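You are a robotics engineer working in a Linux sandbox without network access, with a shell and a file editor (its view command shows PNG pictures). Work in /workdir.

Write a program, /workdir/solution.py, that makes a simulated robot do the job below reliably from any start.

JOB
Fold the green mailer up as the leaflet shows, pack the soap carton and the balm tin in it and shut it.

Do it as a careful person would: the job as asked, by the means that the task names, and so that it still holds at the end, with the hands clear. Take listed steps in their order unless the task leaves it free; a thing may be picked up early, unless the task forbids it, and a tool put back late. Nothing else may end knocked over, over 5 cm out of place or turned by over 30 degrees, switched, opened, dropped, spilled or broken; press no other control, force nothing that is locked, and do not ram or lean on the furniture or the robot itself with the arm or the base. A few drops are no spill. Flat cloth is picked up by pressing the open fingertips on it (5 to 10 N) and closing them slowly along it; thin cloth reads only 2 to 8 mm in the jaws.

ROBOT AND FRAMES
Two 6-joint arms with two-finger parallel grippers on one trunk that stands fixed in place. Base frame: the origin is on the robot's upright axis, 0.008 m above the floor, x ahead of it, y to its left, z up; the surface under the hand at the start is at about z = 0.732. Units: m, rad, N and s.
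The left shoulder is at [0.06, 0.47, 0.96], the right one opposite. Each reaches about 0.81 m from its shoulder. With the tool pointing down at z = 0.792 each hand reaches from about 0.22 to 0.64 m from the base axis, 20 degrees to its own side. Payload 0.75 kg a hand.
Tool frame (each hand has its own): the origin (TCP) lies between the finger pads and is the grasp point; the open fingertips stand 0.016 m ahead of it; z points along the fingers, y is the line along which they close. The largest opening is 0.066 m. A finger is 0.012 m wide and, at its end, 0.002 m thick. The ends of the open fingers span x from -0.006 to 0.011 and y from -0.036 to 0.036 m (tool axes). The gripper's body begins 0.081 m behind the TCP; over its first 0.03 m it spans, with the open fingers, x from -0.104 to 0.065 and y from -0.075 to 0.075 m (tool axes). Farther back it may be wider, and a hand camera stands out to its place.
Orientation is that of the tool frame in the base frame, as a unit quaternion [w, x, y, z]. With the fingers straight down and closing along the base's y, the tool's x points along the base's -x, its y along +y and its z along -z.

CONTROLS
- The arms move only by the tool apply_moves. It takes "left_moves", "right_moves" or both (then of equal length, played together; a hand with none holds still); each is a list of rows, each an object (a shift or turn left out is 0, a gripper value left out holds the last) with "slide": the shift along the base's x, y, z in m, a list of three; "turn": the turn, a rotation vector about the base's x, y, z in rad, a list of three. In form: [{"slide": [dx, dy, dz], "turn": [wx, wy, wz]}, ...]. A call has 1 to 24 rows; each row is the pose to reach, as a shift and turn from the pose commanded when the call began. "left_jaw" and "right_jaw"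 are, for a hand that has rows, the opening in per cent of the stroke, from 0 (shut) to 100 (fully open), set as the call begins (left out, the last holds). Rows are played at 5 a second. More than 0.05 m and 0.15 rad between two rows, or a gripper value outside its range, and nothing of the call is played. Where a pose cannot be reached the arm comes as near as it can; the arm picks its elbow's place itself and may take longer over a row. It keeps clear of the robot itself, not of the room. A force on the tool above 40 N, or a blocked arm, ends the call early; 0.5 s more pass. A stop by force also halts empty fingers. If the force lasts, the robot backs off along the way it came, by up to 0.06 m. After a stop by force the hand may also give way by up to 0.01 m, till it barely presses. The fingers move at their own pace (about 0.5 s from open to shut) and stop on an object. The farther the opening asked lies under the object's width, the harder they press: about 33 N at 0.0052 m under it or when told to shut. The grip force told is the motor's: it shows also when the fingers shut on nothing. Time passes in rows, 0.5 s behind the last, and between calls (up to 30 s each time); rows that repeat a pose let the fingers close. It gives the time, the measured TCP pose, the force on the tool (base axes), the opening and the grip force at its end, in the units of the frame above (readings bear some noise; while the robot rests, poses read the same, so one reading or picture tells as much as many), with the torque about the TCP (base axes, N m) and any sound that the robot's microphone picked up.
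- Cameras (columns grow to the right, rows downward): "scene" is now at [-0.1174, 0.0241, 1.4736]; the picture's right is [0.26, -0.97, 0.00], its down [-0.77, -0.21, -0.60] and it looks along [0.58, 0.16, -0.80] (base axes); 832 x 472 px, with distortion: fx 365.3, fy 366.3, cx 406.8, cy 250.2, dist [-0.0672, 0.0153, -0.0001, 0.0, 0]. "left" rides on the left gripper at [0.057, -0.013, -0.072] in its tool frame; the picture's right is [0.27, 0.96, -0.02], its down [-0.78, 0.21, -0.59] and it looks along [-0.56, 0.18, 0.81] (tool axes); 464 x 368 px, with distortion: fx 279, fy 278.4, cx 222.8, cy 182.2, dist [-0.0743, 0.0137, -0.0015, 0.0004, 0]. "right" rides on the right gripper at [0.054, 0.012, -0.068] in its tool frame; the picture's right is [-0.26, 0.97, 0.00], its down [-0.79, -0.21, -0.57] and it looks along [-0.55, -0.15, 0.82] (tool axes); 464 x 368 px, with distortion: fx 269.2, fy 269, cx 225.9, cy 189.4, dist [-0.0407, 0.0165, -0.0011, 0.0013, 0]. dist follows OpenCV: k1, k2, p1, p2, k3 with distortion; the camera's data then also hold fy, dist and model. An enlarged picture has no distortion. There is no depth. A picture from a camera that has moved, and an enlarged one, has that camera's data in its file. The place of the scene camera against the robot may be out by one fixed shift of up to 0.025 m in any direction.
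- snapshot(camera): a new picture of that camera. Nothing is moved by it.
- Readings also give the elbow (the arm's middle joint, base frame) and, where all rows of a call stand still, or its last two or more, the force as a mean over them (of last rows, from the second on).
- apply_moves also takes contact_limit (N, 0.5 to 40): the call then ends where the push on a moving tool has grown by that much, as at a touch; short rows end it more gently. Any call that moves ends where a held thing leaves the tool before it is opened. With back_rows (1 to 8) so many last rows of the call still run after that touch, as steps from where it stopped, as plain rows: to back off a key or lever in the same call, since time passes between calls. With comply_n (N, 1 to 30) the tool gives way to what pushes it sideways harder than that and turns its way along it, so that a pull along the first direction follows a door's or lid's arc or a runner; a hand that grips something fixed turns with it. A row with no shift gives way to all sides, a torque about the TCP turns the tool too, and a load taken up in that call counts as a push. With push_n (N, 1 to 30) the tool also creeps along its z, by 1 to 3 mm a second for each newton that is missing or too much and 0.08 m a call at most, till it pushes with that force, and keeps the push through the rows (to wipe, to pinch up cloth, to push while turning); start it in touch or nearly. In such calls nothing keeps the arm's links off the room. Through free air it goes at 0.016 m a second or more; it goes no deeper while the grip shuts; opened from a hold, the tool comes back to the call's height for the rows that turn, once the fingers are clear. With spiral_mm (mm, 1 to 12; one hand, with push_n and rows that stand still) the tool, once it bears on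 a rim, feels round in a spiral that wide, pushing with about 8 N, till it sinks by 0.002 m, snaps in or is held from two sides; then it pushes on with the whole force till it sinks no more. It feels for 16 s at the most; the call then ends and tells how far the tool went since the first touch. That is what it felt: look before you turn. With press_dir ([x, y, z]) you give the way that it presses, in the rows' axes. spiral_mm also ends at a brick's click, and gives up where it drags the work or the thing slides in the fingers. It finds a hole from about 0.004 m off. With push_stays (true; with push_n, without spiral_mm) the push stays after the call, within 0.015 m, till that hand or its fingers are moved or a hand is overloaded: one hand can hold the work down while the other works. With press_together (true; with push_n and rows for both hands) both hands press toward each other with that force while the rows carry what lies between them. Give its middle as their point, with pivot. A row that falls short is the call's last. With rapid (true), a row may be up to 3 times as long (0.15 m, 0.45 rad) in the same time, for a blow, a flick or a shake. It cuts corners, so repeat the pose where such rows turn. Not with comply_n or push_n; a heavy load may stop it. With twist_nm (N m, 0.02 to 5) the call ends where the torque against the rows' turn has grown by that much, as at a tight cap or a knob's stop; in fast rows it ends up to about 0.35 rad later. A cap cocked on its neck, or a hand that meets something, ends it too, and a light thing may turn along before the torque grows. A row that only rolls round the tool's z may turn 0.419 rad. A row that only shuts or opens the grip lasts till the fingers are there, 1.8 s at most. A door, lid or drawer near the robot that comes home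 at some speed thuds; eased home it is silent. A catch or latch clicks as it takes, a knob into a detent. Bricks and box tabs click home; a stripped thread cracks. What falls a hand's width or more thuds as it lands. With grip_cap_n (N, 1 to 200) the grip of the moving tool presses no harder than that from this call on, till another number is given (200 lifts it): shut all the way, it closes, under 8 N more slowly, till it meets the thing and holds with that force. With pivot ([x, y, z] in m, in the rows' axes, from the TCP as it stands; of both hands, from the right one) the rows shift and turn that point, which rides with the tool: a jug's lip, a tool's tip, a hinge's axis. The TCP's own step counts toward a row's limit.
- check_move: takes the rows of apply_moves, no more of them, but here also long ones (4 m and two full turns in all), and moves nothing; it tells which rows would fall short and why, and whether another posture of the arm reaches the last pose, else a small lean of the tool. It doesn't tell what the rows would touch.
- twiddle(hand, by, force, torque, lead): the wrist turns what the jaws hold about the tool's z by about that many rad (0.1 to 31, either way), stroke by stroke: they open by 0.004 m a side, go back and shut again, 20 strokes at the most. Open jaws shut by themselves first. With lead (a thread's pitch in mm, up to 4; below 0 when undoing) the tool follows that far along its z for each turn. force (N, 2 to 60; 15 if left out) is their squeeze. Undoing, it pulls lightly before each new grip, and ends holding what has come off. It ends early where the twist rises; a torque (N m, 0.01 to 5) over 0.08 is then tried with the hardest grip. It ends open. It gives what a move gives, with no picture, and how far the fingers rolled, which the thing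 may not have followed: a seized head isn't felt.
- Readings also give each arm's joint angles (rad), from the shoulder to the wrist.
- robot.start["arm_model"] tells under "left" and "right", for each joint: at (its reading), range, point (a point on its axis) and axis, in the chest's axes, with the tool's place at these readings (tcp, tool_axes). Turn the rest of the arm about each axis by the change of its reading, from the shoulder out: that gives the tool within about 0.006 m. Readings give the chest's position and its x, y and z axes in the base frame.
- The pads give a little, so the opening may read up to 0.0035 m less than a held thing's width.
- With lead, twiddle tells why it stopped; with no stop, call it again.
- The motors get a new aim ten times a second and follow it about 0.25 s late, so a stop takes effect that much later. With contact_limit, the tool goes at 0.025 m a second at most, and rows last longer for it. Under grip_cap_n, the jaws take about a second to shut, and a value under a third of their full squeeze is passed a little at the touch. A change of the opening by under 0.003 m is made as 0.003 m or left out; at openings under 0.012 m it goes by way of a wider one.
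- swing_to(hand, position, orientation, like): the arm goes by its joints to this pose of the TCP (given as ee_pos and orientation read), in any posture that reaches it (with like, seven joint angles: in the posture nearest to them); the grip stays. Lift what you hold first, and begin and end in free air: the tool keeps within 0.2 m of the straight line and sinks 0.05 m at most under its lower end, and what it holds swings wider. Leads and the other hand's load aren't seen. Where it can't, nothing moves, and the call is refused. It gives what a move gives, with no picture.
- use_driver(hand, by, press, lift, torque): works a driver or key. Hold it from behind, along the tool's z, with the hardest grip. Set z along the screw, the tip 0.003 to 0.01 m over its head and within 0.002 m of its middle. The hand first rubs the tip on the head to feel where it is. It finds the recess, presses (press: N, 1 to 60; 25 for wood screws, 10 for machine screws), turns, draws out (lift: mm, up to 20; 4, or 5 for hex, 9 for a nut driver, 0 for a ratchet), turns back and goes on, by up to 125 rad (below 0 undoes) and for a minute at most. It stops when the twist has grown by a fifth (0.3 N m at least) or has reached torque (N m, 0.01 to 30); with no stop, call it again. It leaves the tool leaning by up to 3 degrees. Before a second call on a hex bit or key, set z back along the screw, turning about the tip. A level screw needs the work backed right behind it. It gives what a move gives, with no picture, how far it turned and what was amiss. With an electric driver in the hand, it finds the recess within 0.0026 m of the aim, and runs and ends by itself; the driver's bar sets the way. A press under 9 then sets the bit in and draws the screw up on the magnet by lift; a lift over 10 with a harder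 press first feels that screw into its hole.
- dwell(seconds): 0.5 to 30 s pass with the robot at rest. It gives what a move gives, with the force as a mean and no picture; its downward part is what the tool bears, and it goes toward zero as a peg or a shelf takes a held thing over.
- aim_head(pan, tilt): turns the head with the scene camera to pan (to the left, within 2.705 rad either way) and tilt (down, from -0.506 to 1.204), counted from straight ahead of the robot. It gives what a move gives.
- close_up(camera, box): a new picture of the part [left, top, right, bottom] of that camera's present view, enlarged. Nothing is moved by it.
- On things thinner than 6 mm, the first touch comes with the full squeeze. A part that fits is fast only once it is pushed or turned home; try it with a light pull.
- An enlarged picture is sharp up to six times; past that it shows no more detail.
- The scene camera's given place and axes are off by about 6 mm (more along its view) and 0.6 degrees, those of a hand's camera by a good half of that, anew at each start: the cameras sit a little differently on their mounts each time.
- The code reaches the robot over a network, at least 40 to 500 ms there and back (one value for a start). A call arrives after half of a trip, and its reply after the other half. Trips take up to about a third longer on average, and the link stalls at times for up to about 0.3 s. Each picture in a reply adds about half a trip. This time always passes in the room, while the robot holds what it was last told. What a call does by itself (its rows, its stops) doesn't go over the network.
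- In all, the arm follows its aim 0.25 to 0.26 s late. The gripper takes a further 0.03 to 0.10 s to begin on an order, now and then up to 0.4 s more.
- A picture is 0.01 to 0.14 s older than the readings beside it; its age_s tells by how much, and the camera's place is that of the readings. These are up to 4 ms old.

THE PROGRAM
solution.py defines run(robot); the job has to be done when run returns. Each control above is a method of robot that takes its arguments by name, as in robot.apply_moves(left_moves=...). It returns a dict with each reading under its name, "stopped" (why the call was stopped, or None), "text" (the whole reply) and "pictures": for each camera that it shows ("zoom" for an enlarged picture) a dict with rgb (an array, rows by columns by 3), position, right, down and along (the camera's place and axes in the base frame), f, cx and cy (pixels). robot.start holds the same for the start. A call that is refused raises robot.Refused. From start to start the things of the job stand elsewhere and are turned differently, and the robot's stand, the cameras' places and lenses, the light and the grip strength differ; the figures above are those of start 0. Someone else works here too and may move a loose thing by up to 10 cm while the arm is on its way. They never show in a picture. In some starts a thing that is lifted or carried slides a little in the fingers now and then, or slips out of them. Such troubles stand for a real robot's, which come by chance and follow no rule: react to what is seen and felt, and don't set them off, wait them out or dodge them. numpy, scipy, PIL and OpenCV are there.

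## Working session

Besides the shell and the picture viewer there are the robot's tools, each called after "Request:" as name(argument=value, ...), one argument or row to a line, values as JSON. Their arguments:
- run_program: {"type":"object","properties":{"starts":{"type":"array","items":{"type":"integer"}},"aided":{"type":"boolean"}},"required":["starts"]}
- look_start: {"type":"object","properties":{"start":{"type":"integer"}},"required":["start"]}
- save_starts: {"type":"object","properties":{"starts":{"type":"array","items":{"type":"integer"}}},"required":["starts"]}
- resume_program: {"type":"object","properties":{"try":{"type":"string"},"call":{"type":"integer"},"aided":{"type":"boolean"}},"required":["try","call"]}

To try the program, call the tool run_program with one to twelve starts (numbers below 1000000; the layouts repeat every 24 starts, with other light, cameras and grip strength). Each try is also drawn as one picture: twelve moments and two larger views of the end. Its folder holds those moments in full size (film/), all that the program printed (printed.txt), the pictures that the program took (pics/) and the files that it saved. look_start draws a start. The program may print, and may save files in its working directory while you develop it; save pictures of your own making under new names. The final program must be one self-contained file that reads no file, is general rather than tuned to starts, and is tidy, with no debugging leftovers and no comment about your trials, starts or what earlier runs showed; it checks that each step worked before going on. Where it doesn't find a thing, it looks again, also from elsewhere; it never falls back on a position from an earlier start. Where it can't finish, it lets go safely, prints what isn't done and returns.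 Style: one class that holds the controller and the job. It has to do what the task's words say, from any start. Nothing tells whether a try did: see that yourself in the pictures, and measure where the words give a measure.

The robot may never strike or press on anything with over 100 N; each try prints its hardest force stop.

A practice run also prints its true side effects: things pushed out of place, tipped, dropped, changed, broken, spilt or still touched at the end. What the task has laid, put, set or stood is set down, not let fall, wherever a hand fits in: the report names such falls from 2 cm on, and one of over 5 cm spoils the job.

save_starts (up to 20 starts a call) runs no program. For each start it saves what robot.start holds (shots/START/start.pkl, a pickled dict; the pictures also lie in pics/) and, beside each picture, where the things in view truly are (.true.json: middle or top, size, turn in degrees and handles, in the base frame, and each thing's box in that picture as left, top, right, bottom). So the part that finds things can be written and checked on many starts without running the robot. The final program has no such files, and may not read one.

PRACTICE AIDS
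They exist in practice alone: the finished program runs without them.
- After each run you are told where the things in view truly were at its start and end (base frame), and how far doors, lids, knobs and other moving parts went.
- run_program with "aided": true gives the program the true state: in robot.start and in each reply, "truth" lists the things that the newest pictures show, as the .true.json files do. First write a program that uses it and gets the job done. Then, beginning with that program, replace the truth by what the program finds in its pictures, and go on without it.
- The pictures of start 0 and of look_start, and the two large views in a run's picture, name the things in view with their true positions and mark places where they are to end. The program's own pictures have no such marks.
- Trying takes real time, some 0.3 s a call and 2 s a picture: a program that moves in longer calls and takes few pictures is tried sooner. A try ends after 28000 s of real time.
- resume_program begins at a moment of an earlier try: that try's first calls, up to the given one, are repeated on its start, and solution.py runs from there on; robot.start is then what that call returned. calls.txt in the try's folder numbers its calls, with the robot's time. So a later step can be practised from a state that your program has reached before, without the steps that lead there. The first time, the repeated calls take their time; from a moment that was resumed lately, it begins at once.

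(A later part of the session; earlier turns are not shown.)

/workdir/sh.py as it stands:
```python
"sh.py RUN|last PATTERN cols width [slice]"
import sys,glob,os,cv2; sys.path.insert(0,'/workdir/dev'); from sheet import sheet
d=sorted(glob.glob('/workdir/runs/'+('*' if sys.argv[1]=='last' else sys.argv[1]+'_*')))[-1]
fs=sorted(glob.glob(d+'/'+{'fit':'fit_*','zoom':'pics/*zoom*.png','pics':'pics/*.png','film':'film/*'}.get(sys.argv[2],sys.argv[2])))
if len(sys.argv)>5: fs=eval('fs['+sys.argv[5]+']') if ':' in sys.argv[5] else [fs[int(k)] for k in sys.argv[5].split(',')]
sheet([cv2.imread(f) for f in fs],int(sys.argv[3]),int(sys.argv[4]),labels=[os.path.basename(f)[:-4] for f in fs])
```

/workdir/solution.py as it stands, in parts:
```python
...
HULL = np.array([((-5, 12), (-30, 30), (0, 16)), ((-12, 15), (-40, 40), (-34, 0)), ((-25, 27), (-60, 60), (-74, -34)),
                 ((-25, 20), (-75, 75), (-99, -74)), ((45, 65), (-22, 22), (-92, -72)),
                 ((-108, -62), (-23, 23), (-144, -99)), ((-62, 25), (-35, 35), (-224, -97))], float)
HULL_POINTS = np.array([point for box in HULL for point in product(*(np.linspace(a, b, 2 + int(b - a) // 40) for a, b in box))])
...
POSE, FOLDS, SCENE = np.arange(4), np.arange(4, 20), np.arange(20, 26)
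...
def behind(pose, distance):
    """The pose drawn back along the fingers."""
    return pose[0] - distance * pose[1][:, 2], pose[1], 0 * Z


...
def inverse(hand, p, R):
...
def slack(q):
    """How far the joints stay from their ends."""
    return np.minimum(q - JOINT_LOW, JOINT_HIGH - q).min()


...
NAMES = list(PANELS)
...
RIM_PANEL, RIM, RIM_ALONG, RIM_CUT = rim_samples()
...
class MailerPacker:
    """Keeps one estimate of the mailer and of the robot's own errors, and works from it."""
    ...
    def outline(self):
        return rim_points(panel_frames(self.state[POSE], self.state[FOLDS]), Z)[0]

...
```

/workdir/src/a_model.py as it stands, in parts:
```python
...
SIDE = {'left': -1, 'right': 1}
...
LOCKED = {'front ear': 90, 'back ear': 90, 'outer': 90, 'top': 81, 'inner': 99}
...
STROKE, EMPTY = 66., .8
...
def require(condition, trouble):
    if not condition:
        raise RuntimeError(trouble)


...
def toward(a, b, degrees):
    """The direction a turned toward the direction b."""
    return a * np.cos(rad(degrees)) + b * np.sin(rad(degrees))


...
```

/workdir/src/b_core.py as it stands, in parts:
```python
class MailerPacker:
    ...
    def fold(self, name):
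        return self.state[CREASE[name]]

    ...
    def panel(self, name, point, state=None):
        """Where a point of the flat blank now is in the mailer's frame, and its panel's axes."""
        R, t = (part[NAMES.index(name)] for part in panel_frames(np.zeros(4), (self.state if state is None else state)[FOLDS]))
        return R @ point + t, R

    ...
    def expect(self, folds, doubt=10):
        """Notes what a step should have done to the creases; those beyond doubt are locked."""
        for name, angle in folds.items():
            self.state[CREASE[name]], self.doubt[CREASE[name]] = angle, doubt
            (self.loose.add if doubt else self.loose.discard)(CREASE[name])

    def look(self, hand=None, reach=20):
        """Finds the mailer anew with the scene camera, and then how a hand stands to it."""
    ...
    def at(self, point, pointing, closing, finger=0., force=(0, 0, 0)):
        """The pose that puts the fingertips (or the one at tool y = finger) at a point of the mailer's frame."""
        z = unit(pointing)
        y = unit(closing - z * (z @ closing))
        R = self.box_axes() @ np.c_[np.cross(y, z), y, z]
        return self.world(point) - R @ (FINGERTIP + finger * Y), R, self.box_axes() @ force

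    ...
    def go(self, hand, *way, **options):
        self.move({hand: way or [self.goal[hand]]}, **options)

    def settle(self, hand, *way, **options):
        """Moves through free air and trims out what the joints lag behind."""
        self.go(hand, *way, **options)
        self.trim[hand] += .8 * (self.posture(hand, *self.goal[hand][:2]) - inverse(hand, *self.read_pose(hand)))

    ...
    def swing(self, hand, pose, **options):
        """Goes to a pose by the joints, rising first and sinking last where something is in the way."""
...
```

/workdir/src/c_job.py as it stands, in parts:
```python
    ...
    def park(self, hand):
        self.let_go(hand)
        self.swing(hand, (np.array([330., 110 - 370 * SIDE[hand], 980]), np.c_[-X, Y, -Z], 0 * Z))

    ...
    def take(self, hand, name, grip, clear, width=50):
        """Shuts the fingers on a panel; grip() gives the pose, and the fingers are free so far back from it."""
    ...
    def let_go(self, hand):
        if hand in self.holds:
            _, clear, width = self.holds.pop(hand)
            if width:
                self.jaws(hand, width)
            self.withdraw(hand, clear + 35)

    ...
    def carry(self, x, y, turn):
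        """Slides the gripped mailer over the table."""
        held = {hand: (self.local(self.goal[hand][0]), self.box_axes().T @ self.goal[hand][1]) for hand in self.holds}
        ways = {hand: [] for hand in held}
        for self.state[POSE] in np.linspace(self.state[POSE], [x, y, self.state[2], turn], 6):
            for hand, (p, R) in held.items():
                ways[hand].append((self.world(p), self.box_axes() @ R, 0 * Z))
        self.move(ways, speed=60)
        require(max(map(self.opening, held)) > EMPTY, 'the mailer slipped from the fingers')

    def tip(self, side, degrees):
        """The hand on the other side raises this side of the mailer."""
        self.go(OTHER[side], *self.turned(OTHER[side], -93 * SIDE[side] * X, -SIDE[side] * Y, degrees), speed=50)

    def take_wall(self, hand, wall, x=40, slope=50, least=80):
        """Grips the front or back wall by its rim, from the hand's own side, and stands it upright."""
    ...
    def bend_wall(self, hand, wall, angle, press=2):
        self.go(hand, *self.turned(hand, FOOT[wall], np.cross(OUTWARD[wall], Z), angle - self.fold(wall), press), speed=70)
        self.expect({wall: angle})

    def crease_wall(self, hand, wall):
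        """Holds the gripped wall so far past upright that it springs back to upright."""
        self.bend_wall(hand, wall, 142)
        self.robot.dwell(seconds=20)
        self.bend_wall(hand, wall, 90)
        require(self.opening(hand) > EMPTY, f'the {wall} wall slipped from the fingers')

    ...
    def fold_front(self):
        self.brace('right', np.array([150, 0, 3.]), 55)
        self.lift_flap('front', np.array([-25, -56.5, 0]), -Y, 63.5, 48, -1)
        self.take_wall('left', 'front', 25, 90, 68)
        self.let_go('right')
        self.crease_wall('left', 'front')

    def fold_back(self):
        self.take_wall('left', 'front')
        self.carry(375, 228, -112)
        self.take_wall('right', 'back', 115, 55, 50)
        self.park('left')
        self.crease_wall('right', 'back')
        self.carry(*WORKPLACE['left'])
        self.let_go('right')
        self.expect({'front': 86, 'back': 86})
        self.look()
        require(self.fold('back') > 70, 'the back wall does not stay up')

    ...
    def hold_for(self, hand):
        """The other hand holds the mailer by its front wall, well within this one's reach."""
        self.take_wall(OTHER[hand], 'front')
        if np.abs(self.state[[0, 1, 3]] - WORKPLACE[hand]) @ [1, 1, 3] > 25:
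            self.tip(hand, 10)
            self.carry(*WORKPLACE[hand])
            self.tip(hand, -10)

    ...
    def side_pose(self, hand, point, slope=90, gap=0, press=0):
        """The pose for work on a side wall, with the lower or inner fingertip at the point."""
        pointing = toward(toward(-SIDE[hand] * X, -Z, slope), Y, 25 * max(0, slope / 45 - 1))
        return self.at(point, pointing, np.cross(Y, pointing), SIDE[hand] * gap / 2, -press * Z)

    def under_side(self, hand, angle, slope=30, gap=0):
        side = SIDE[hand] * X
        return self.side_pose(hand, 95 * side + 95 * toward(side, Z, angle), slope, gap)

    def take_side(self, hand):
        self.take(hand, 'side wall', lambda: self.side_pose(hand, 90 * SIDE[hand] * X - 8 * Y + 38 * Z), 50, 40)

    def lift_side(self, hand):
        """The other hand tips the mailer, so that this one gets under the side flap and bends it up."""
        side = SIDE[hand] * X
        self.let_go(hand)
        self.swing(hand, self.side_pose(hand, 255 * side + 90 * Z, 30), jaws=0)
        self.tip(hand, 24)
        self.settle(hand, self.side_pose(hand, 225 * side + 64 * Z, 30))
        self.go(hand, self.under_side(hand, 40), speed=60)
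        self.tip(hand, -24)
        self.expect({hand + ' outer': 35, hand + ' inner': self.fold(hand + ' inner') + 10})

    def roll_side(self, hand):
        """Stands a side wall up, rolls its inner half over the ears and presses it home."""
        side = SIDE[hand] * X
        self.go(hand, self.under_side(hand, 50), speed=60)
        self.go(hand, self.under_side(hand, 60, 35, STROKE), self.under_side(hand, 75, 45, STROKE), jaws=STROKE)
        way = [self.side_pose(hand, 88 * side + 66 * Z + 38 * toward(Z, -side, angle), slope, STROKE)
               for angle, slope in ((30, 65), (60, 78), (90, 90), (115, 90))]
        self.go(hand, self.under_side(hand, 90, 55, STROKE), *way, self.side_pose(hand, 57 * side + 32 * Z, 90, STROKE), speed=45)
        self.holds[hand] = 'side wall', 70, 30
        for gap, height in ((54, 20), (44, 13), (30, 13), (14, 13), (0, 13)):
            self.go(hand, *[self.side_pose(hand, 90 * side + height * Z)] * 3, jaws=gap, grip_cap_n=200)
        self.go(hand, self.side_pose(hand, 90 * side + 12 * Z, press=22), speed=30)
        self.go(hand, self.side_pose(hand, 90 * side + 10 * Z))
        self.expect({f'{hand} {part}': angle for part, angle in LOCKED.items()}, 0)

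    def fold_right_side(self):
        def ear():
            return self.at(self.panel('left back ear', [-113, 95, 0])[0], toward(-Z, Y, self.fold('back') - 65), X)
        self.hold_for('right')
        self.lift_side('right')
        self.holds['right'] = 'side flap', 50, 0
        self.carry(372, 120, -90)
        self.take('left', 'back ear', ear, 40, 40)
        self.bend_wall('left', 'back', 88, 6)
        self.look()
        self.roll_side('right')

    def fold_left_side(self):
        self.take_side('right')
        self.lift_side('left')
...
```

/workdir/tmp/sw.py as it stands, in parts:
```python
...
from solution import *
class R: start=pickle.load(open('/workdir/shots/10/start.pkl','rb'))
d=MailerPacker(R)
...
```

```bash
cd /workdir && python3 - <<'E'
p='src/c_job.py'; s=open(p).read()
s=s.replace("def crease_wall(self, hand, wall):","def crease_wall(self, hand, wall, angle):").replace("self.bend_wall(hand, wall, 142)","self.bend_wall(hand, wall, angle)")
s=s.replace("crease_wall('left', 'front')","crease_wall('left', 'front', 147)").replace("crease_wall('right', 'back')","crease_wall('right', 'back', 138)")
a=s.index("    def lift_side(")
s=s[:a]+'''    def lift_side(self, hand):
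        """The other hand tips the mailer, so that this one gets under the side flap and creases it."""
        side = SIDE[hand] * X
        self.let_go(hand)
        self.swing(hand, self.side_pose(hand, 255 * side + 90 * Z, 30), jaws=0)
        self.tip(hand, 24)
        self.settle(hand, self.side_pose(hand, 235 * side + 62 * Z, 30))
        self.go(hand, self.under_side(hand, 40), speed=60)
        self.tip(hand, -24)
        self.go(hand, *[self.under_side(hand, angle) for angle in (55, 70, 85)], speed=60)
        self.robot.dwell(seconds=10)
        self.go(hand, *[self.under_side(hand, angle) for angle in (70, 55, 42)], self.side_pose(hand, 255 * side + 90 * Z, 30))
        self.expect({hand + ' outer': 45, hand + ' inner': self.fold(hand + ' inner')}, 15)
        self.look()
        require(self.fold(hand + ' outer') > 25, f'the {hand} side flap did not come up')

    def roll_side(self, hand):
        """Stands a side wall up, rolls its inner half over the ears and presses it home."""
        side = SIDE[hand] * X
        self.swing(hand, self.side_pose(hand, 235 * side + 85 * Z, 30), jaws=0)
        self.look(hand)
        self.settle(hand, self.under_side(hand, 42), self.under_side(hand, 50), speed=60)
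        self.go(hand, self.under_side(hand, 60, 35, STROKE), self.under_side(hand, 75, 45, STROKE), jaws=STROKE)
        way = [self.side_pose(hand, 88 * side + 66 * Z + 38 * toward(Z, -side, angle), slope, STROKE)
               for angle, slope in ((30, 65), (60, 78), (90, 90), (115, 90))]
        self.go(hand, self.under_side(hand, 90, 55, STROKE), *way, self.side_pose(hand, 57 * side + 32 * Z, 90, STROKE), speed=45)
        self.holds[hand] = 'side wall', 70, 30
        for gap, height in ((54, 20), (44, 13), (30, 13), (14, 13), (0, 13)):
            self.go(hand, *[self.side_pose(hand, 90 * side + height * Z)] * 3, jaws=gap, grip_cap_n=200)
        self.go(hand, self.side_pose(hand, 90 * side + 12 * Z, press=22), speed=30)
        self.go(hand, self.side_pose(hand, 90 * side + 10 * Z))
        self.expect({f'{hand} {part}': angle for part, angle in LOCKED.items()}, 0)

    def fold_right_side(self):
        def ear():
            return self.at(self.panel('left back ear', [-113, 95, 0])[0], toward(-Z, Y, self.fold('back') - 65), X)
        if self.fold('right outer') <= 25:
            self.hold_for('right')
            self.lift_side('right')
        self.park('right')
        self.take_wall('left', 'front')
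        self.carry(365, 120, -90)
        self.take('left', 'back ear', ear, 40, 40)
        self.bend_wall('left', 'back', 88, 6)
        self.roll_side('right')

    def fold_left_side(self):
        self.take_side('right')
        if self.fold('left outer') <= 25:
            self.lift_side('left')
        self.roll_side('left')
        self.expect({'front': 89.5, 'back': 89.5}, 0)
'''
s=s.replace("require(max(map(self.opening, held))","require(min(map(self.opening, held))")
open(p,'w').write(s)
E
./mk a1; python3 dry.py 10 | grep -v '^$' | grep -v '^='; ./mk a1 063 lift_back
```

```text
 139 bend_wall left {'table': 5.0} [-25.  64.  60. -18. 110.  73.]
 151 park left {'tuck/hull2': '1/24:0 2/24:0 3/24:10'} [-12. -10. 119.   0.  70.  29.]
 153 bend_wall right {'deck': 1.0} [ 76.  61.  63. -77.  45.  47.]
 199 tip left {'q5': 3.01} [ -7.  32. 140. -94.  64. 172.]
 211 take left {'tuck/hull4': '20/22:10 21/22:2 22/22:0'} [-48.  13. 118.  27.  36. 112.]
 229 lift_side left {'tuck/hull4': '1/24:10', 'tuck/hull2': '2/24:7 3/24:5 6/24:5 7/24:3 8/24:6', 'tuck/hull1': '4/24:4 5/24:5'} [-12.   6. 120. -22.  66.  76.]
063_start10 call 121
```

Request:
resume_program(
  try="063_start10",
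  call=121,
  aided=true,
)

```text
start 10: the program ran to its end; ended at 664 s after 165 calls; force stops 0; side effects: order box right side is still touched; order box right inner is still touched; order box flap is still touched; picture: runs/066_start10/film.png
truly, at the start (base frame, m): green mailer middle [0.331, 0.165, 0.737], turned -88.0 degrees; soap carton middle [0.331, -0.12, 0.755], turned 168.0 degrees; green mailer inside top [0.335, 0.165, 0.738], turned -88.0 degrees; balm tin middle [0.357, -0.193, 0.754], turned -92.0 degrees; order board middle [0.344, -0.174, 0.74], turned -168.0 degrees; green mailer right inner wall middle [0.337, -0.029, 0.737], turned to 0.0 degrees (shut 90.0, open 0.0); green mailer right wall top middle [0.336, 0.005, 0.737], turned to 0.0 degrees (shut 90.0, open 0.0); green mailer left outer wall middle [0.327, 0.29, 0.737], turned to -0.0 degrees (shut 90.0, open 0.0); green mailer left back ear middle [0.414, 0.283, 0.737], turned to 0.0 degrees (shut 90.0, open 0.0); green mailer back wall middle [0.419, 0.168, 0.737], turned to -0.0 degrees (shut 90.0, open 0.0); green mailer right outer wall middle [0.335, 0.04, 0.737], turned to -0.0 degrees (shut 90.0, open 0.0); green mailer left wall top middle [0.326, 0.325, 0.737], turned to 0.0 degrees (shut 90.0, open 0.0); green mailer left front ear middle [0.241, 0.277, 0.737], turned to -0.0 degrees (shut 90.0, open 0.0); green mailer front wall middle [0.243, 0.163, 0.737], turned to 0.0 degrees (shut 90.0, open 0.0); green mailer left inner wall middle [0.325, 0.359, 0.737], turned to 0.0 degrees (shut 90.0, open 0.0); green mailer right front ear middle [0.248, 0.048, 0.737], turned to -0.0 degrees (shut 90.0, open 0.0)
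truly, at the end (base frame, m): green mailer middle [0.377, 0.128, 0.737], turned -88.0 degrees; soap carton middle [0.331, -0.12, 0.755], turned 168.0 degrees; green mailer inside top [0.381, 0.128, 0.738], turned -88.0 degrees; balm tin middle [0.357, -0.193, 0.754], turned -92.0 degrees; green mailer right inner wall middle [0.38, 0.041, 0.771], turned to 108.8 degrees (shut 90.0, open 0.0); green mailer right outer wall middle [0.38, 0.035, 0.769], turned to 89.9 degrees (shut 90.0, open 0.0); green mailer right wall top middle [0.38, 0.038, 0.801], turned to 71.3 degrees (shut 90.0, open 0.0); green mailer right front ear middle [0.346, 0.037, 0.769], turned to 89.5 degrees (shut 90.0, open 0.0); green mailer right back ear middle [0.415, 0.039, 0.769], turned to 89.5 degrees (shut 90.0, open 0.0); green mailer right lid wing middle [0.451, 0.026, 0.855], turned to -11.7 degrees (shut 90.0, open 0.0); green mailer left inner wall middle [0.37, 0.305, 0.772], turned to 55.2 degrees (shut 90.0, open 0.0); green mailer front wall middle [0.317, 0.126, 0.768], turned to 84.8 degrees (shut 90.0, open 0.0); green mailer back wall middle [0.436, 0.13, 0.769], turned to 84.3 degrees (shut 90.0, open 0.0); green mailer lid middle [0.442, 0.131, 0.855], turned to 2.9 degrees (shut 90.0, open 0.0); green mailer left wall top middle [0.371, 0.288, 0.745], turned to 0.0 degrees (shut 90.0, open 0.0); green mailer tuck flap middle [0.417, 0.13, 0.908], turned to 95.2 degrees (shut 90.0, open 0.0)
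truly, parts that move: green mailer right inner wall turns from 90 (shut) to 0 (open) degrees: 0 at the start, 0 to 109.8 on the way, 108.8 at the end; green mailer right wall top turns from 90 (shut) to 0 (open) degrees: 0 at the start, 0 to 97.5 on the way, 71.3 at the end; green mailer left outer wall turns from 90 (shut) to 0 (open) degrees: -0 at the start, -0.8 to 23.6 on the way, 6.6 at the end; green mailer left back ear turns from 90 (shut) to 0 (open) degrees: 0 at the start, -1.9 to 148.3 on the way, 87.1 at the end; green mailer back wall turns from 90 (shut) to 0 (open) degrees: -0 at the start, -0.3 to 135.7 on the way, 84.3 at the end; green mailer right outer wall turns from 90 (shut) to 0 (open) degrees: -0 at the start, -1.6 to 89.9 on the way, 89.9 at the end; green mailer left wall top turns from 90 (shut) to 0 (open) degrees: 0 at the start, -4.2 to 6.4 on the way, 0 at the end; green mailer left front ear turns from 90 (shut) to 0 (open) degrees: -0 at the start, -11 to 160.6 on the way, 93.7 at the end
```

```bash
cd /workdir && ./lg 200 | grep -E '!|=====| fit' | tail -50
```

```text
126 fit 186/198 390,237,733,-95 off 9,-0,3,-1 t0 b=49 tuck=17 Li=56
135 fit 179/191 390,237,733,-95 off 9,-0,3,-1 t0 f=25 b=49 tuck=18 Li=56
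144 fit 175/186 391,237,733,-96 off 9,-0,3,-0 t0 f=42 b=48 tuck=18 Li=54
153 fit 129/171 395,236,733,-96 off 6,-0,3,-0 t0 f=60 b=48 tuck=24 Li=52
156 fit 134/155 395,236,733,-96 off 6,-0,3,0 t0 f=59 b=53 lid=-6(#1) tuck=23 Li=54
165 ===== fold_front
169 fit 204/220 379,227,733,-112 off 8,-0,4,-0 t1 f=88 b=25 tuck=20 Li=49
186 fit 277/311 347,225,733,-86 off 9,-0,3,0 t0 f=84 b=73 tuck=21 Li=54 RW=0(#-12)
186 ===== fold_back
188 fit 241/267 347,225,733,-86 off 9,-0,3,0 t0 f=84 b=73 tuck=20 Li=54 RW=0(#-12)
199 fit 173/230 371,231,733,-94 off 7,-3,6,-1 t2 f=89 b=72 tuck=20 Li=59
204 fit 210/248 369,230,733,-95 off 7,-1,5,-1 t1 f=89 b=56 tuck=18 LbE=90 Li=58
204 ===== fold_ear_left_back
207 fit 221/252 369,231,733,-94 off 8,-2,5,-1 t1 f=90 b=57 tuck=17 LbE=89 Li=57
212 fit 239/259 370,229,733,-95 off 9,-1,3,-0 t0 f=90 b=58 tuck=20 LfE=97 LbE=89 Li=55
212 ===== fold_ear_left_front
214 fit 219/235 370,228,733,-95 off 9,-0,3,-0 t0 f=90 b=59 tuck=20 LfE=97 LbE=89 Li=55
226 fit 246/258 366,184,733,-91 off 8,-1,4,1 t0 f=88 b=61 tuck=22 LfE=107(#94) LbE=89 Li=54 RW=0(#-12)
231 fit 238/259 369,185,733,-90 off 8,-0,4,1 t1 f=88 b=61 tuck=21 LfE=113(#94) LbE=88 Li=54 RbE=88 RW=0(#-12)
231 ===== fold_ear_right_back
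234 fit 209/231 366,185,733,-89 off 9,-1,3,0 t0 f=90 b=60 tuck=20 LfE=111(#94) LbE=89 Li=55 RbE=93(#86)
239 fit 233/250 365,185,733,-89 off 10,-0,3,0 t0 f=91 b=61 tuck=21 LfE=113(#94) LbE=89 Li=55 RfE=88 RbE=93(#86)
239 ===== fold_ear_right_front
249 fit 221/246 367,184,733,-90 off 8,-0,3,-0 t0 f=89 b=61 tuck=21 LfE=111(#94) LbE=88 Lo=0(#9) Li=53 RfE=89 RbE=85 Ro=44 Ri=6
256 fit 223/294 365,121,733,-90 off 9,-1,3,-0 t0 f=84 b=64 lid=-5 tuck=25(#19) LfE=97 LbE=89 Lo=0(#9) Li=58 RfE=97 RbE=94(#86) RW=0(#-12) Ro=43 Ri=4
257 hand!NOFIT 49/91 [0. 0. 0.]
263 fit 187/231 366,121,733,-88 off 9,0,3,0 t0 f=84 b=86 tuck=23 LfE=95 LbE=88 Lo=0(#9) Li=58 RfE=97 RbE=99 Ro=43 Ri=5
274 ===== fold_right_side
286 fit 162/173 367,129,733,-88 off 10,-1,3,-0 t0 f=84 b=92(#84) tuck=23(#95) LfE=95 LbE=87 Lo=6 Li=56 RW=0(#-12)
286 !ERR the left side flap did not come up
```

```bash
cd /workdir && ./lg 160 | sed 's/Li=[0-9]*//; s/[LR][bf]E=[89][0-9]//g' | awk '($1>=163 && $1<=198) || $1>=258' | grep -v ' fit' | tr -s ' '; python3 sh.py last zoom 3 520 5,6,7,-3,-2,-1
```

```text
163 bend_wall l -21,-24,26 e4,-1,3 F-5,-16,13 w2.7 g29 M407,234,-97,t0 LfE=-5 RfE=-5 b=16 f=140
165 bend_wall l -23,-54,41 e2,2,1 F4,9,-2 w1.9 g30 M405,235,-97,t1 b=22 f=90
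165 ===== fold_front
166 bend_wall l -23,-54,41 e2,2,0 F4,9,-4 w1.9 g30 M405,234,-97,t1 b=22 f=90
167 carry l -25,-52,41 e0,4,0 F2,11,-5 w1.9 g30 M388,227,-111,t1 b=22 f=89
168 swing r 161,123,83 e0,2,-1 F14,-9,3 w50.5 g0 M387,227,-112,t1 b=22 f=89
170 handfit 113/126 [-0.3 0.3 0.1]
171 take r 141,103,61 e0,-3,1 F16,-9,5 w50.5 g0 M387,227,-112,t1 b=22 f=89
172 take r 117,87,32 e2,6,1 F19,-8,7 w50.5 g0 M386,228,-112,t1 b=20 f=89
173 jaws r 117,92,31 e2,11,0 F16,-5,7 w3.5 g30 M385,228,-112,t0 RW=-17 RbE=-3 b=40 f=89 lid=-7
174 bend_wall r 113,67,50 e-2,11,9 F-8,4,6 w3.8 g30 M385,230,-111,t0 RW=-16 b=78 f=90 lid=-7
175 jaws l -25,-60,40 e0,0,-1 F0,-2,-7 w34.8 g0 M384,232,-110,t1 RW=-16 b=81 f=84 lid=-7
176 withdraw l -23,-57,131 e2,3,1 F0,0,-7 w34.8 g0 M384,232,-110,t1 RW=-16 b=82 f=84 lid=-7 tuck=19
178 swing l -215,-139,234 e1,3,2 F-4,10,0 w34.8 g0 M383,233,-109,t1 RW=-17 b=83 f=84 lid=-7 tuck=19
179 bend_wall r 109,21,38 e-6,-6,10 F13,1,12 w2.2 g30 M383,236,-108,t0 RW=-23 b=135 f=84 lid=-5 tuck=19
181 bend_wall r 109,56,51 e-6,-1,11 F12,-4,10 w1.9 g30 M373,232,-103,t3 RW=-20 RbE=8 b=90 f=84 lid=-5 tuck=19
182 carry r 108,53,51 e-7,-3,10 F16,-10,9 w1.9 g30 M360,231,-89,t2 RW=-23 RbE=5 b=89 f=84 lid=-4 tuck=19
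183 jaws r 112,57,45 e-3,1,5 F4,-2,4 w34.8 g0 M357,225,-86,t0 RW=-12 b=75 f=84 tuck=19
184 withdraw r 160,57,110 e0,0,-6 F-3,1,-7 w34.8 g0 M356,225,-86,t0 RW=-12 b=75 f=84 tuck=19
186 ===== fold_back
187 swing r 89,-71,95 e-3,-3,-6 F-17,9,-6 w50.0 g0 M356,225,-86,t0 RW=-12 b=75 f=84 tuck=19
189 handfit 87/99 [-0.2 -0.2 -0.1]
190 take r 69,-61,81 e0,4,7 F14,-8,3 w50.0 g0 M356,225,-86,t0 RW=-12 b=75 f=84 tuck=19
191 take r 40,-59,41 e0,1,1 F16,-10,4 w50.0 g0 M356,225,-86,t0 RW=-12 b=75 f=84
192 jaws r 40,-60,41 e0,1,1 F11,-6,6 w1.9 g30 M358,226,-86,t0 RW=-12 b=74 f=84
193 bend_wall r 39,-58,41 e-1,-1,1 F14,-10,7 w1.9 g30 M357,227,-86,t0 RW=-12 b=74 f=89
194 tip r 46,-58,49 e-2,-2,0 F-15,9,-6 w1.9 g29 M356,224,-85,t5 RW=-12 b=74 f=89
195 carry r 48,-54,51 e0,2,2 F14,-6,7 w1.9 g30 M377,223,-95,t5 RW=-12 b=74 f=88
196 tip r 37,-55,46 e-3,2,6 F20,-8,5 w1.9 g30 M378,228,-95,t2 RW=-12 b=74 f=90
198 swing l -170,93,78 e0,1,0 F2,-10,5 w0.0 g23 M378,228,-95,t2 b=74 f=89
258 take l -90,54,88 e1,1,2 F1,1,4 w40.0 g0 M374,120,-90,t0 Lo=9 RW=-12 b=64 f=85 tuck=19
259 take l -90,53,45 e0,1,-1 F1,2,5 w40.0 g0 M374,120,-90,t0 Lo=9 b=64 f=85 tuck=19
260 jaws l -90,53,44 e0,0,-2 F2,2,4 w1.9 g29 M374,121,-89,t0 Lo=9 b=64 f=85 tuck=19
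261 bend_wall l -90,36,41 e0,1,0 F8,8,1 w1.9 g30 M375,121,-88,t0 Lo=9 b=88 f=85 tuck=19
262 swing r 235,-3,84 e0,-3,-1 F0,2,5 w0.0 g23 M375,121,-88,t0 Lo=9 b=88 f=85
264 handfit 62/76 [-0.2 2.3 0.7]
265 roll_side r 157,1,71 e0,1,-2 F0,2,-7 w0.0 g23 M375,121,-88,t0 Lo=9 Ro=49 b=88
266 roll_side r 142,-1,68 e-1,-1,-1 F0,2,-8 w65.6 g0 M374,121,-89,t0 Lo=9 RW=-12 Ro=74
267 roll_side r 90,9,45 e0,9,13 F-1,0,10 w65.9 g1 M374,124,-89,t0 Lo=9 RW=-12 Ri=34 Ro=89 Rt=96
268 roll_side r 88,4,29 e-2,4,9 F-1,1,9 w54.0 g1 M374,124,-89,t0 Lo=8 Ri=52 Ro=89 Rt=97 b=88
269 roll_side r 86,4,26 e-4,4,13 F3,-2,12 w44.3 g0 M375,123,-89,t0 Lo=8 Ri=57 Ro=89 Rt=98 b=88
270 roll_side r 85,4,26 e-5,4,13 F-3,2,10 w30.5 g1 M375,123,-89,t0 Lo=8 Ri=64 Ro=89 Rt=97 b=88
271 roll_side r 85,4,26 e-5,4,13 F14,-6,12 w20.8 g28 M374,120,-88,t0 Lo=8 Ri=70 Ro=89 Rt=93 b=88
272 roll_side r 85,4,26 e-5,4,13 F-3,0,12 w20.8 g28 M374,120,-88,t0 Lo=8 Ri=70 Ro=89 Rt=93 b=88
273 roll_side r 85,4,26 e-5,4,14 F-3,1,33 w20.3 g26 M374,120,-88,t0 Lo=8 Ri=73 Ro=89 Rt=91 b=88
274 roll_side r 85,7,27 e-5,7,17 F1,0,4 w19.2 g23 M375,120,-87,t0 Lo=8 Ri=80 Ro=90 Rt=85 b=89
274 ===== fold_right_side
275 jaws l -91,36,40 e-2,-1,0 F-5,-4,3 w27.8 g0 M378,126,-89,t0 Lo=8 b=84
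276 withdraw l -90,8,120 e0,1,0 F0,1,-8 w27.8 g0 M378,126,-89,t0 RW=-12 b=84 f=85 tuck=96
278 swing l -254,-3,89 e1,-3,-1 F-1,2,4 w0.0 g24 M378,126,-89,t0 RW=-12 b=84 f=85 tuck=96
279 tip r 92,8,27 e-2,8,16 F-5,4,7 w8.6 g18 M379,122,-89,t23 Lo=8 RW=-12 b=84 f=85
280 lift_side l -235,0,62 e0,0,0 F-2,3,4 w0.0 g24 M379,122,-88,t23 Lo=8 RW=-12 b=84 f=85
281 lift_side l -167,1,60 e0,1,-1 F-1,3,3 w0.0 g23 M379,122,-88,t23 Lo=8 RW=-12 b=84 f=85
282 tip r 83,7,28 e-7,7,18 F9,-3,11 w8.6 g18 M377,128,-88,t0 Lo=18 Lt=3 RW=-12
283 lift_side l -103,1,94 e0,1,-1 F-2,-1,-8 w0.0 g24 M377,128,-88,t0 Lo=7 RW=-12
285 lift_side l -255,1,88 e0,1,-2 F2,-2,-8 w0.0 g23 M377,128,-88,t0 RW=-12 b=84 f=85 tuck=95
286 !ERR the left side flap did not come up
```

View /workdir/tmp/m.png

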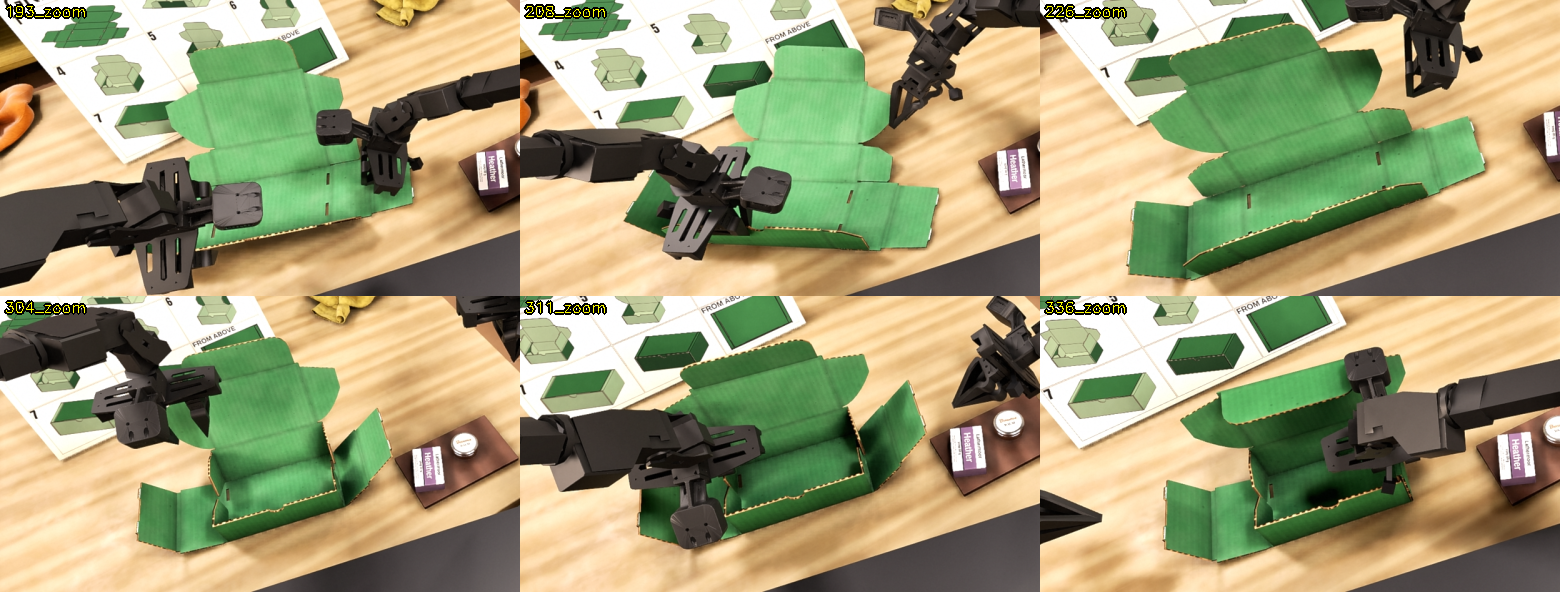

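```bash
cd /workdir && grep -n "def side_pose" -A9 src_old/c_job.py | cut -d- -f2-; cat jobs/j15.py; for r in 04{0,1,2,3,4,5,6,7,8,9}; do grep -H -B6 "click" runs/${r}_*/log.txt 2>/dev/null | cut -c1-170 | head -8; done | head -40
```

```text
153:    def side_pose(self, hand, point, slope, gap, press=0):
        """The pose for work on a side wall, with the lower or inner fingertip at the point."""
        pointing = toward(toward(-SIDE[hand] * X, -Z, slope), Y, 25 * max(0, slope / 45 - 1))
        return self.at(point, pointing, np.cross(Y, pointing), SIDE[hand] * gap / 2, -press * Z)

    def under_side(self, hand, angle, slope=28, gap=0):
        side = SIDE[hand] * X
        return self.side_pose(hand, 95 * side + 95 * toward(side, Z, angle), slope, gap)

    def lift_side(self, hand):
def job(d):
    d.cheat = not hasattr(d, 'dry'); hand = 'right'; side = X; d.only = 'Ri Ro Rt b f RbE RfE'.split()
    def pose(point, slope, gap, F=0):
        pointing = toward(toward(-side, -Z, slope), Y, 25 * max(0, slope / 45 - 1))
        return d.at(point, pointing, np.cross(pointing, -Y), SIDE[hand] * gap / 2, -F * Z)
    P = lambda z, F=0: pose(89 * side + z * Z, 90, 0, F)
    for cap in (8, 12, 16):
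        d.go(hand, *[P(24)] * 3, jaws=20)
        d.jaws(hand, 0, cap)
        d.go(hand, P(20, 22), P(10, 22), speed=20); d.go(hand, P(10))
    d.jaws(hand, 40); d.withdraw(hand, 80, 20)
runs/048_start10/log.txt-237 r 87,1,13 e-1,1,5 F16,-13,7 w9 g15 M383,155,-76,t0 RbE=90 RfE=90 Ri=110 Ro=90 Rt=70 b=89 f=84
runs/048_start10/log.txt:238 r 87,0,8 e-1,0,0 F-3,2,25 w9 g17 M383,155,-76,t0 RbE=90 RfE=90 Ri=99 Ro=90 Rt=81 b=89 f=86 heard: click, click
```

```bash
cd /workdir && cat jobs/j14.py; cut -c1-150 runs/048_*/log.txt | tail -22; grep -l click runs/*/log.txt; python3 sh.py 048 zoom 3 520 -3:
```

```text
def job(d):
    d.cheat = not hasattr(d, 'dry'); hand = 'right'; side = X; d.only = 'Ri Ro Rt b f RbE RfE'.split()
    def pose(point, slope, gap, F=0):
        pointing = toward(toward(-side, -Z, slope), Y, 25 * max(0, slope / 45 - 1))
        return d.at(point, pointing, np.cross(pointing, -Y), SIDE[hand] * gap / 2, -F * Z)
    P = lambda z, F=0: pose(88 * side + z * Z, 90, 0, F)
    d.go(hand, *[P(8)] * 3, jaws=3)
    d.go(hand, P(8, 25)); d.go(hand, P(8))
    for cap in (4, 8):
        d.go(hand, *[P(8)] * 3, jaws=16); d.go(hand, P(32), speed=30)
        d.jaws(hand, 0, cap)
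        d.go(hand, P(22, 10), speed=20); d.go(hand, P(12, 10), speed=20); d.go(hand, P(12))
    d.mark('pinched')
    d.jaws(hand, 40); d.withdraw(hand, 80, 20); d.go(hand, d.shifted(hand, 80 * X)); d.peek(); d.mark('rside')
237 r 87,1,13 e-1,1,5 F16,-13,7 w9 g15 M383,155,-76,t0 RbE=90 RfE=90 Ri=110 Ro=90 Rt=70 b=89 f=84
238 r 87,0,8 e-1,0,0 F-3,2,25 w9 g17 M383,155,-76,t0 RbE=90 RfE=90 Ri=99 Ro=90 Rt=81 b=89 f=86 heard: click, click
239 r 87,-1,7 e-1,-1,-1 F-2,2,-4 w9 g15 M382,155,-76,t0 RbE=90 RfE=90 Ri=99 Ro=90 Rt=82 b=89 f=87
240 r 86,0,7 e-2,0,-1 F-9,8,-6 w16 g0 M382,155,-76,t0 RbE=90 RfE=90 Ri=98 Ro=90 Rt=81 b=89 f=88
241 r 89,-4,20 e1,-4,-12 F-5,4,-8 w16 g0 M382,155,-76,t1 RbE=90 RfE=90 Ri=100 Ro=90 Rt=81 b=89 f=88
242 r 88,-4,23 e0,-4,-9 F-8,6,-1 w9 g4 M382,154,-76,t1 RbE=90 RfE=90 Ri=100 Ro=90 Rt=81 b=89 f=88
243 r 87,-5,14 e-1,-5,-8 F8,-6,12 w10 g5 M382,154,-76,t0 RbE=90 RfE=90 Ri=100 Ro=90 Rt=81 b=89 f=88
244 r 87,-5,6 e-1,-5,-6 F13,-12,14 w9 g4 M382,154,-76,t0 RbE=90 RfE=90 Ri=99 Ro=90 Rt=81 b=89 f=87
245 r 87,-2,6 e-1,-2,-6 F-13,10,-7 w9 g4 M384,155,-75,t0 RbE=90 RfE=90 Ri=99 Ro=90 Rt=81 b=89 f=87
246 r 85,0,9 e-3,0,1 F3,-3,3 w16 g0 M384,155,-75,t0 RbE=90 RfE=90 Ri=99 Ro=90 Rt=80 b=89 f=88
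247 r 88,-2,25 e0,-2,-7 F-15,12,-7 w16 g0 M384,155,-75,t0 RbE=90 RfE=90 Ri=99 Ro=90 Rt=80 b=89 f=88
248 r 88,-2,26 e0,-2,-6 F-19,16,-1 w9 g12 M384,155,-75,t0 RbE=90 RfE=90 Ri=100 Ro=90 Rt=81 b=89 f=88
249 r 87,-2,23 e-1,-2,1 F-4,2,19 w9 g13 M384,155,-75,t0 RbE=90 RfE=90 Ri=100 Ro=90 Rt=81 b=89 f=88
250 r 87,0,15 e-1,0,3 F9,-8,20 w10 g13 M384,155,-75,t0 RbE=90 RfE=90 Ri=100 Ro=90 Rt=81 b=89 f=88
251 r 86,2,17 e-2,2,5 F-7,4,0 w9 g12 M385,156,-74,t1 RbE=90 RfE=90 Ri=100 Ro=90 Rt=81 b=89 f=88
251 ===== pinched
252 r 85,3,19 e-3,3,7 F9,-7,-1 w40 g0 M386,157,-74,t0 RbE=90 RfE=90 Ri=99 Ro=90 Rt=80 b=89 f=88
253 r 89,-33,98 e1,1,-6 F-2,1,-6 w40 g0 M386,157,-74,t0 RbE=90 RfE=90 Ri=99 Ro=90 Rt=80 b=89
254 r 170,-33,100 e2,1,-5 F-11,11,-6 w40 g0 M386,157,-74,t0 RfE=90 Rt=80 b=89 f=88
255 ===== rside
runs/048_start10/log.txt
runs/050_start10/log.txt
```

View /workdir/tmp/m.png

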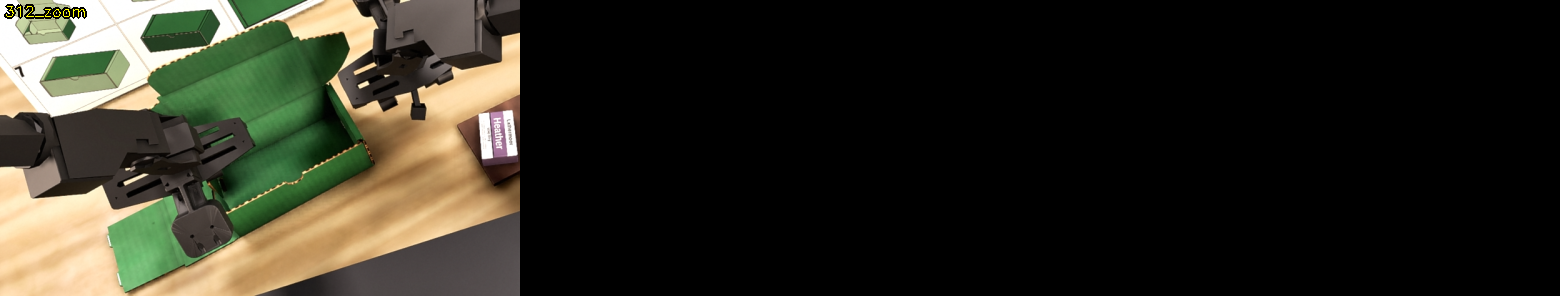

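```bash
cd /workdir && cat > tmp/sp.py <<'E'
import sys,pickle; sys.path.insert(0,'/workdir')
from solution import *
class R: start=pickle.load(open('/workdir/shots/10/start.pkl','rb'))
d=MailerPacker(R)
d.expect({'back':90,'front':88,'tuck':25,'lid':3})
def room(poses,names):
    things=d.outline()[np.isin(RIM_PANEL,[NAMES.index(n) for n in names])]
    points = np.array([(things - p) @ R for p, R, _ in poses])[:, :, None]
    return np.linalg.norm(points - np.clip(points, HULL[..., 0], HULL[..., 1]), axis=3).min((1, 2))
for P in [(365,120,-90),(345,120,-90),(365,120,-80),(365,120,-100)]:
 d.state[POSE]=P[0],P[1],730,P[2]
 for hand in SIDE:
  for flip,lean in((1,35),(-1,25),(-1,15)):
    side=SIDE[hand]*X
    def sp(point,slope=90,gap=0):
        pointing = toward(toward(-side, -Z, slope), Y, lean * max(0, slope / 45 - 1))
        return d.at(point, pointing, flip*np.cross(Y, pointing), flip*SIDE[hand] * gap / 2)
    us=lambda a,s=30,g=0: sp(95*side+95*toward(side,Z,a),s,g)
    ps=[sp(235*side+85*Z,30),us(42),us(85),us(75,45,66),us(90,55,66)]+[sp(88*side+66*Z+38*toward(Z,-side,a),s,66) for a,s in ((30, 65), (60, 78), (90, 90), (115, 90))]+[sp(90*side+13*Z),behind(sp(90*side+13*Z),100)]
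    q=np.array([inverse(hand,*p[:2]) for p in ps]); H=np.vstack([HULL_POINTS@p[1].T+p[0] for p in ps])
    print(P,hand,flip,lean,'slack %.2f'%slack(q),'q1 %.2f'%q[:,1].max(),'q5',np.degrees(q[:,5])[[0,2,4,6,9,10]].astype(int),'room',room(ps,['lid','tuck',hand+' wing']).astype(int),'deck %d'%np.maximum(H[:,0]-170,H[:,2]-833).min())
E
python3 tmp/sp.py
```

```text
(365, 120, -90) left 1 35 slack 0.06 q1 0.55 q5 [  64   60   39  -88 -134 -114] room [93 43 21 21 28 26 18  1  4 21 63] deck 37
(365, 120, -90) left -1 25 slack -0.05 q1 0.54 q5 [-114 -118 -142  123   75   92] room [94 47 27 27 28 26 15 27 32 34 50] deck 25
(365, 120, -90) left -1 15 slack -0.08 q1 0.54 q5 [-114 -118 -145  142  110  117] room [94 47 27 27 26 21  9 10 14 16 16] deck 45
(365, 120, -90) right 1 35 slack 0.18 q1 0.96 q5 [-56 -41  17  84  94  95] room [93 43 21 21 28 26 18  1  4 21 63] deck 37
(365, 120, -90) right -1 25 slack 0.14 q1 0.96 q5 [ 122  136 -164 -105  -97  -97] room [94 47 27 27 28 26 15 27 32 34 50] deck 25
(365, 120, -90) right -1 15 slack 0.12 q1 0.99 q5 [ 122  136 -165 -115 -108 -109] room [94 47 27 27 26 21  9 10 14 16 16] deck 45
(345, 120, -90) left 1 35 slack 0.03 q1 0.53 q5 [  67   63   42  -96 -137 -117] room [93 43 21 21 28 26 18  1  4 21 63] deck 29
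(345, 120, -90) left -1 25 slack -0.04 q1 0.52 q5 [-111 -115 -139  117   70   88] room [94 47 27 27 28 26 15 27 32 34 50] deck 7
(345, 120, -90) left -1 15 slack -0.07 q1 0.52 q5 [-111 -115 -143  138  106  114] room [94 47 27 27 26 21  9 10 14 16 16] deck 31
(345, 120, -90) right 1 35 slack 0.14 q1 0.94 q5 [-59 -45  17  88  97  97] room [93 43 21 21 28 26 18  1  4 21 63] deck 29
(345, 120, -90) right -1 25 slack 0.13 q1 0.94 q5 [ 118  133 -164 -102  -94  -94] room [94 47 27 27 28 26 15 27 32 34 50] deck 7
(345, 120, -90) right -1 15 slack 0.11 q1 0.96 q5 [ 118  133 -165 -113 -106 -106] room [94 47 27 27 26 21  9 10 14 16 16] deck 31
(365, 120, -80) left 1 35 slack -0.06 q1 0.51 q5 [  73   68   43 -108 -133 -119] room [93 43 21 21 28 26 18  1  4 21 63] deck 29
(365, 120, -80) left -1 25 slack 0.03 q1 0.48 q5 [-104 -110 -139   97   68   80] room [94 47 27 27 28 26 15 27 32 34 50] deck 8
(365, 120, -80) left -1 15 slack 0.04 q1 0.48 q5 [-104 -110 -144  121   96  103] room [94 47 27 27 26 21  9 10 14 16 16] deck 24
(365, 120, -80) right 1 35 slack 0.28 q1 0.92 q5 [-44 -32   5  68  87  87] room [93 43 21 21 28 26 18  1  4 21 63] deck 45
(365, 120, -80) right -1 25 slack -0.05 q1 0.94 q5 [ 133  146 -174 -121 -108 -108] room [94 47 27 27 28 26 15 27 32 34 50] deck 40
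(365, 120, -80) right -1 15 slack -0.04 q1 0.99 q5 [ 133  146 -174 -130 -121 -121] room [94 47 27 27 26 21  9 10 14 16 16] deck 59
(365, 120, -100) left 1 35 slack -0.01 q1 0.64 q5 [  57   53   38  -52 -136 -109] room [93 43 21 21 28 26 18  1  4 21 63] deck 45
(365, 120, -100) left -1 25 slack 0.10 q1 0.63 q5 [-121 -124 -143  151   85  107] room [94 47 27 27 28 26 15 27 32 34 50] deck 40
(365, 120, -100) left -1 15 slack 0.09 q1 0.63 q5 [-121 -124 -145  160  127  133] room [94 47 27 27 26 21  9 10 14 16 16] deck 59
(365, 120, -100) right 1 35 slack 0.03 q1 1.02 q5 [-70 -55  43  97 101 100] room [93 43 21 21 28 26 18  1  4 21 63] deck 29
(365, 120, -100) right -1 25 slack 0.06 q1 1.00 q5 [ 108  123 -142  -91  -87  -88] room [94 47 27 27 28 26 15 27 32 34 50] deck 8
(365, 120, -100) right -1 15 slack 0.11 q1 1.01 q5 [ 108  123 -148 -101  -97  -97] room [94 47 27 27 26 21  9 10 14 16 16] deck 24
```

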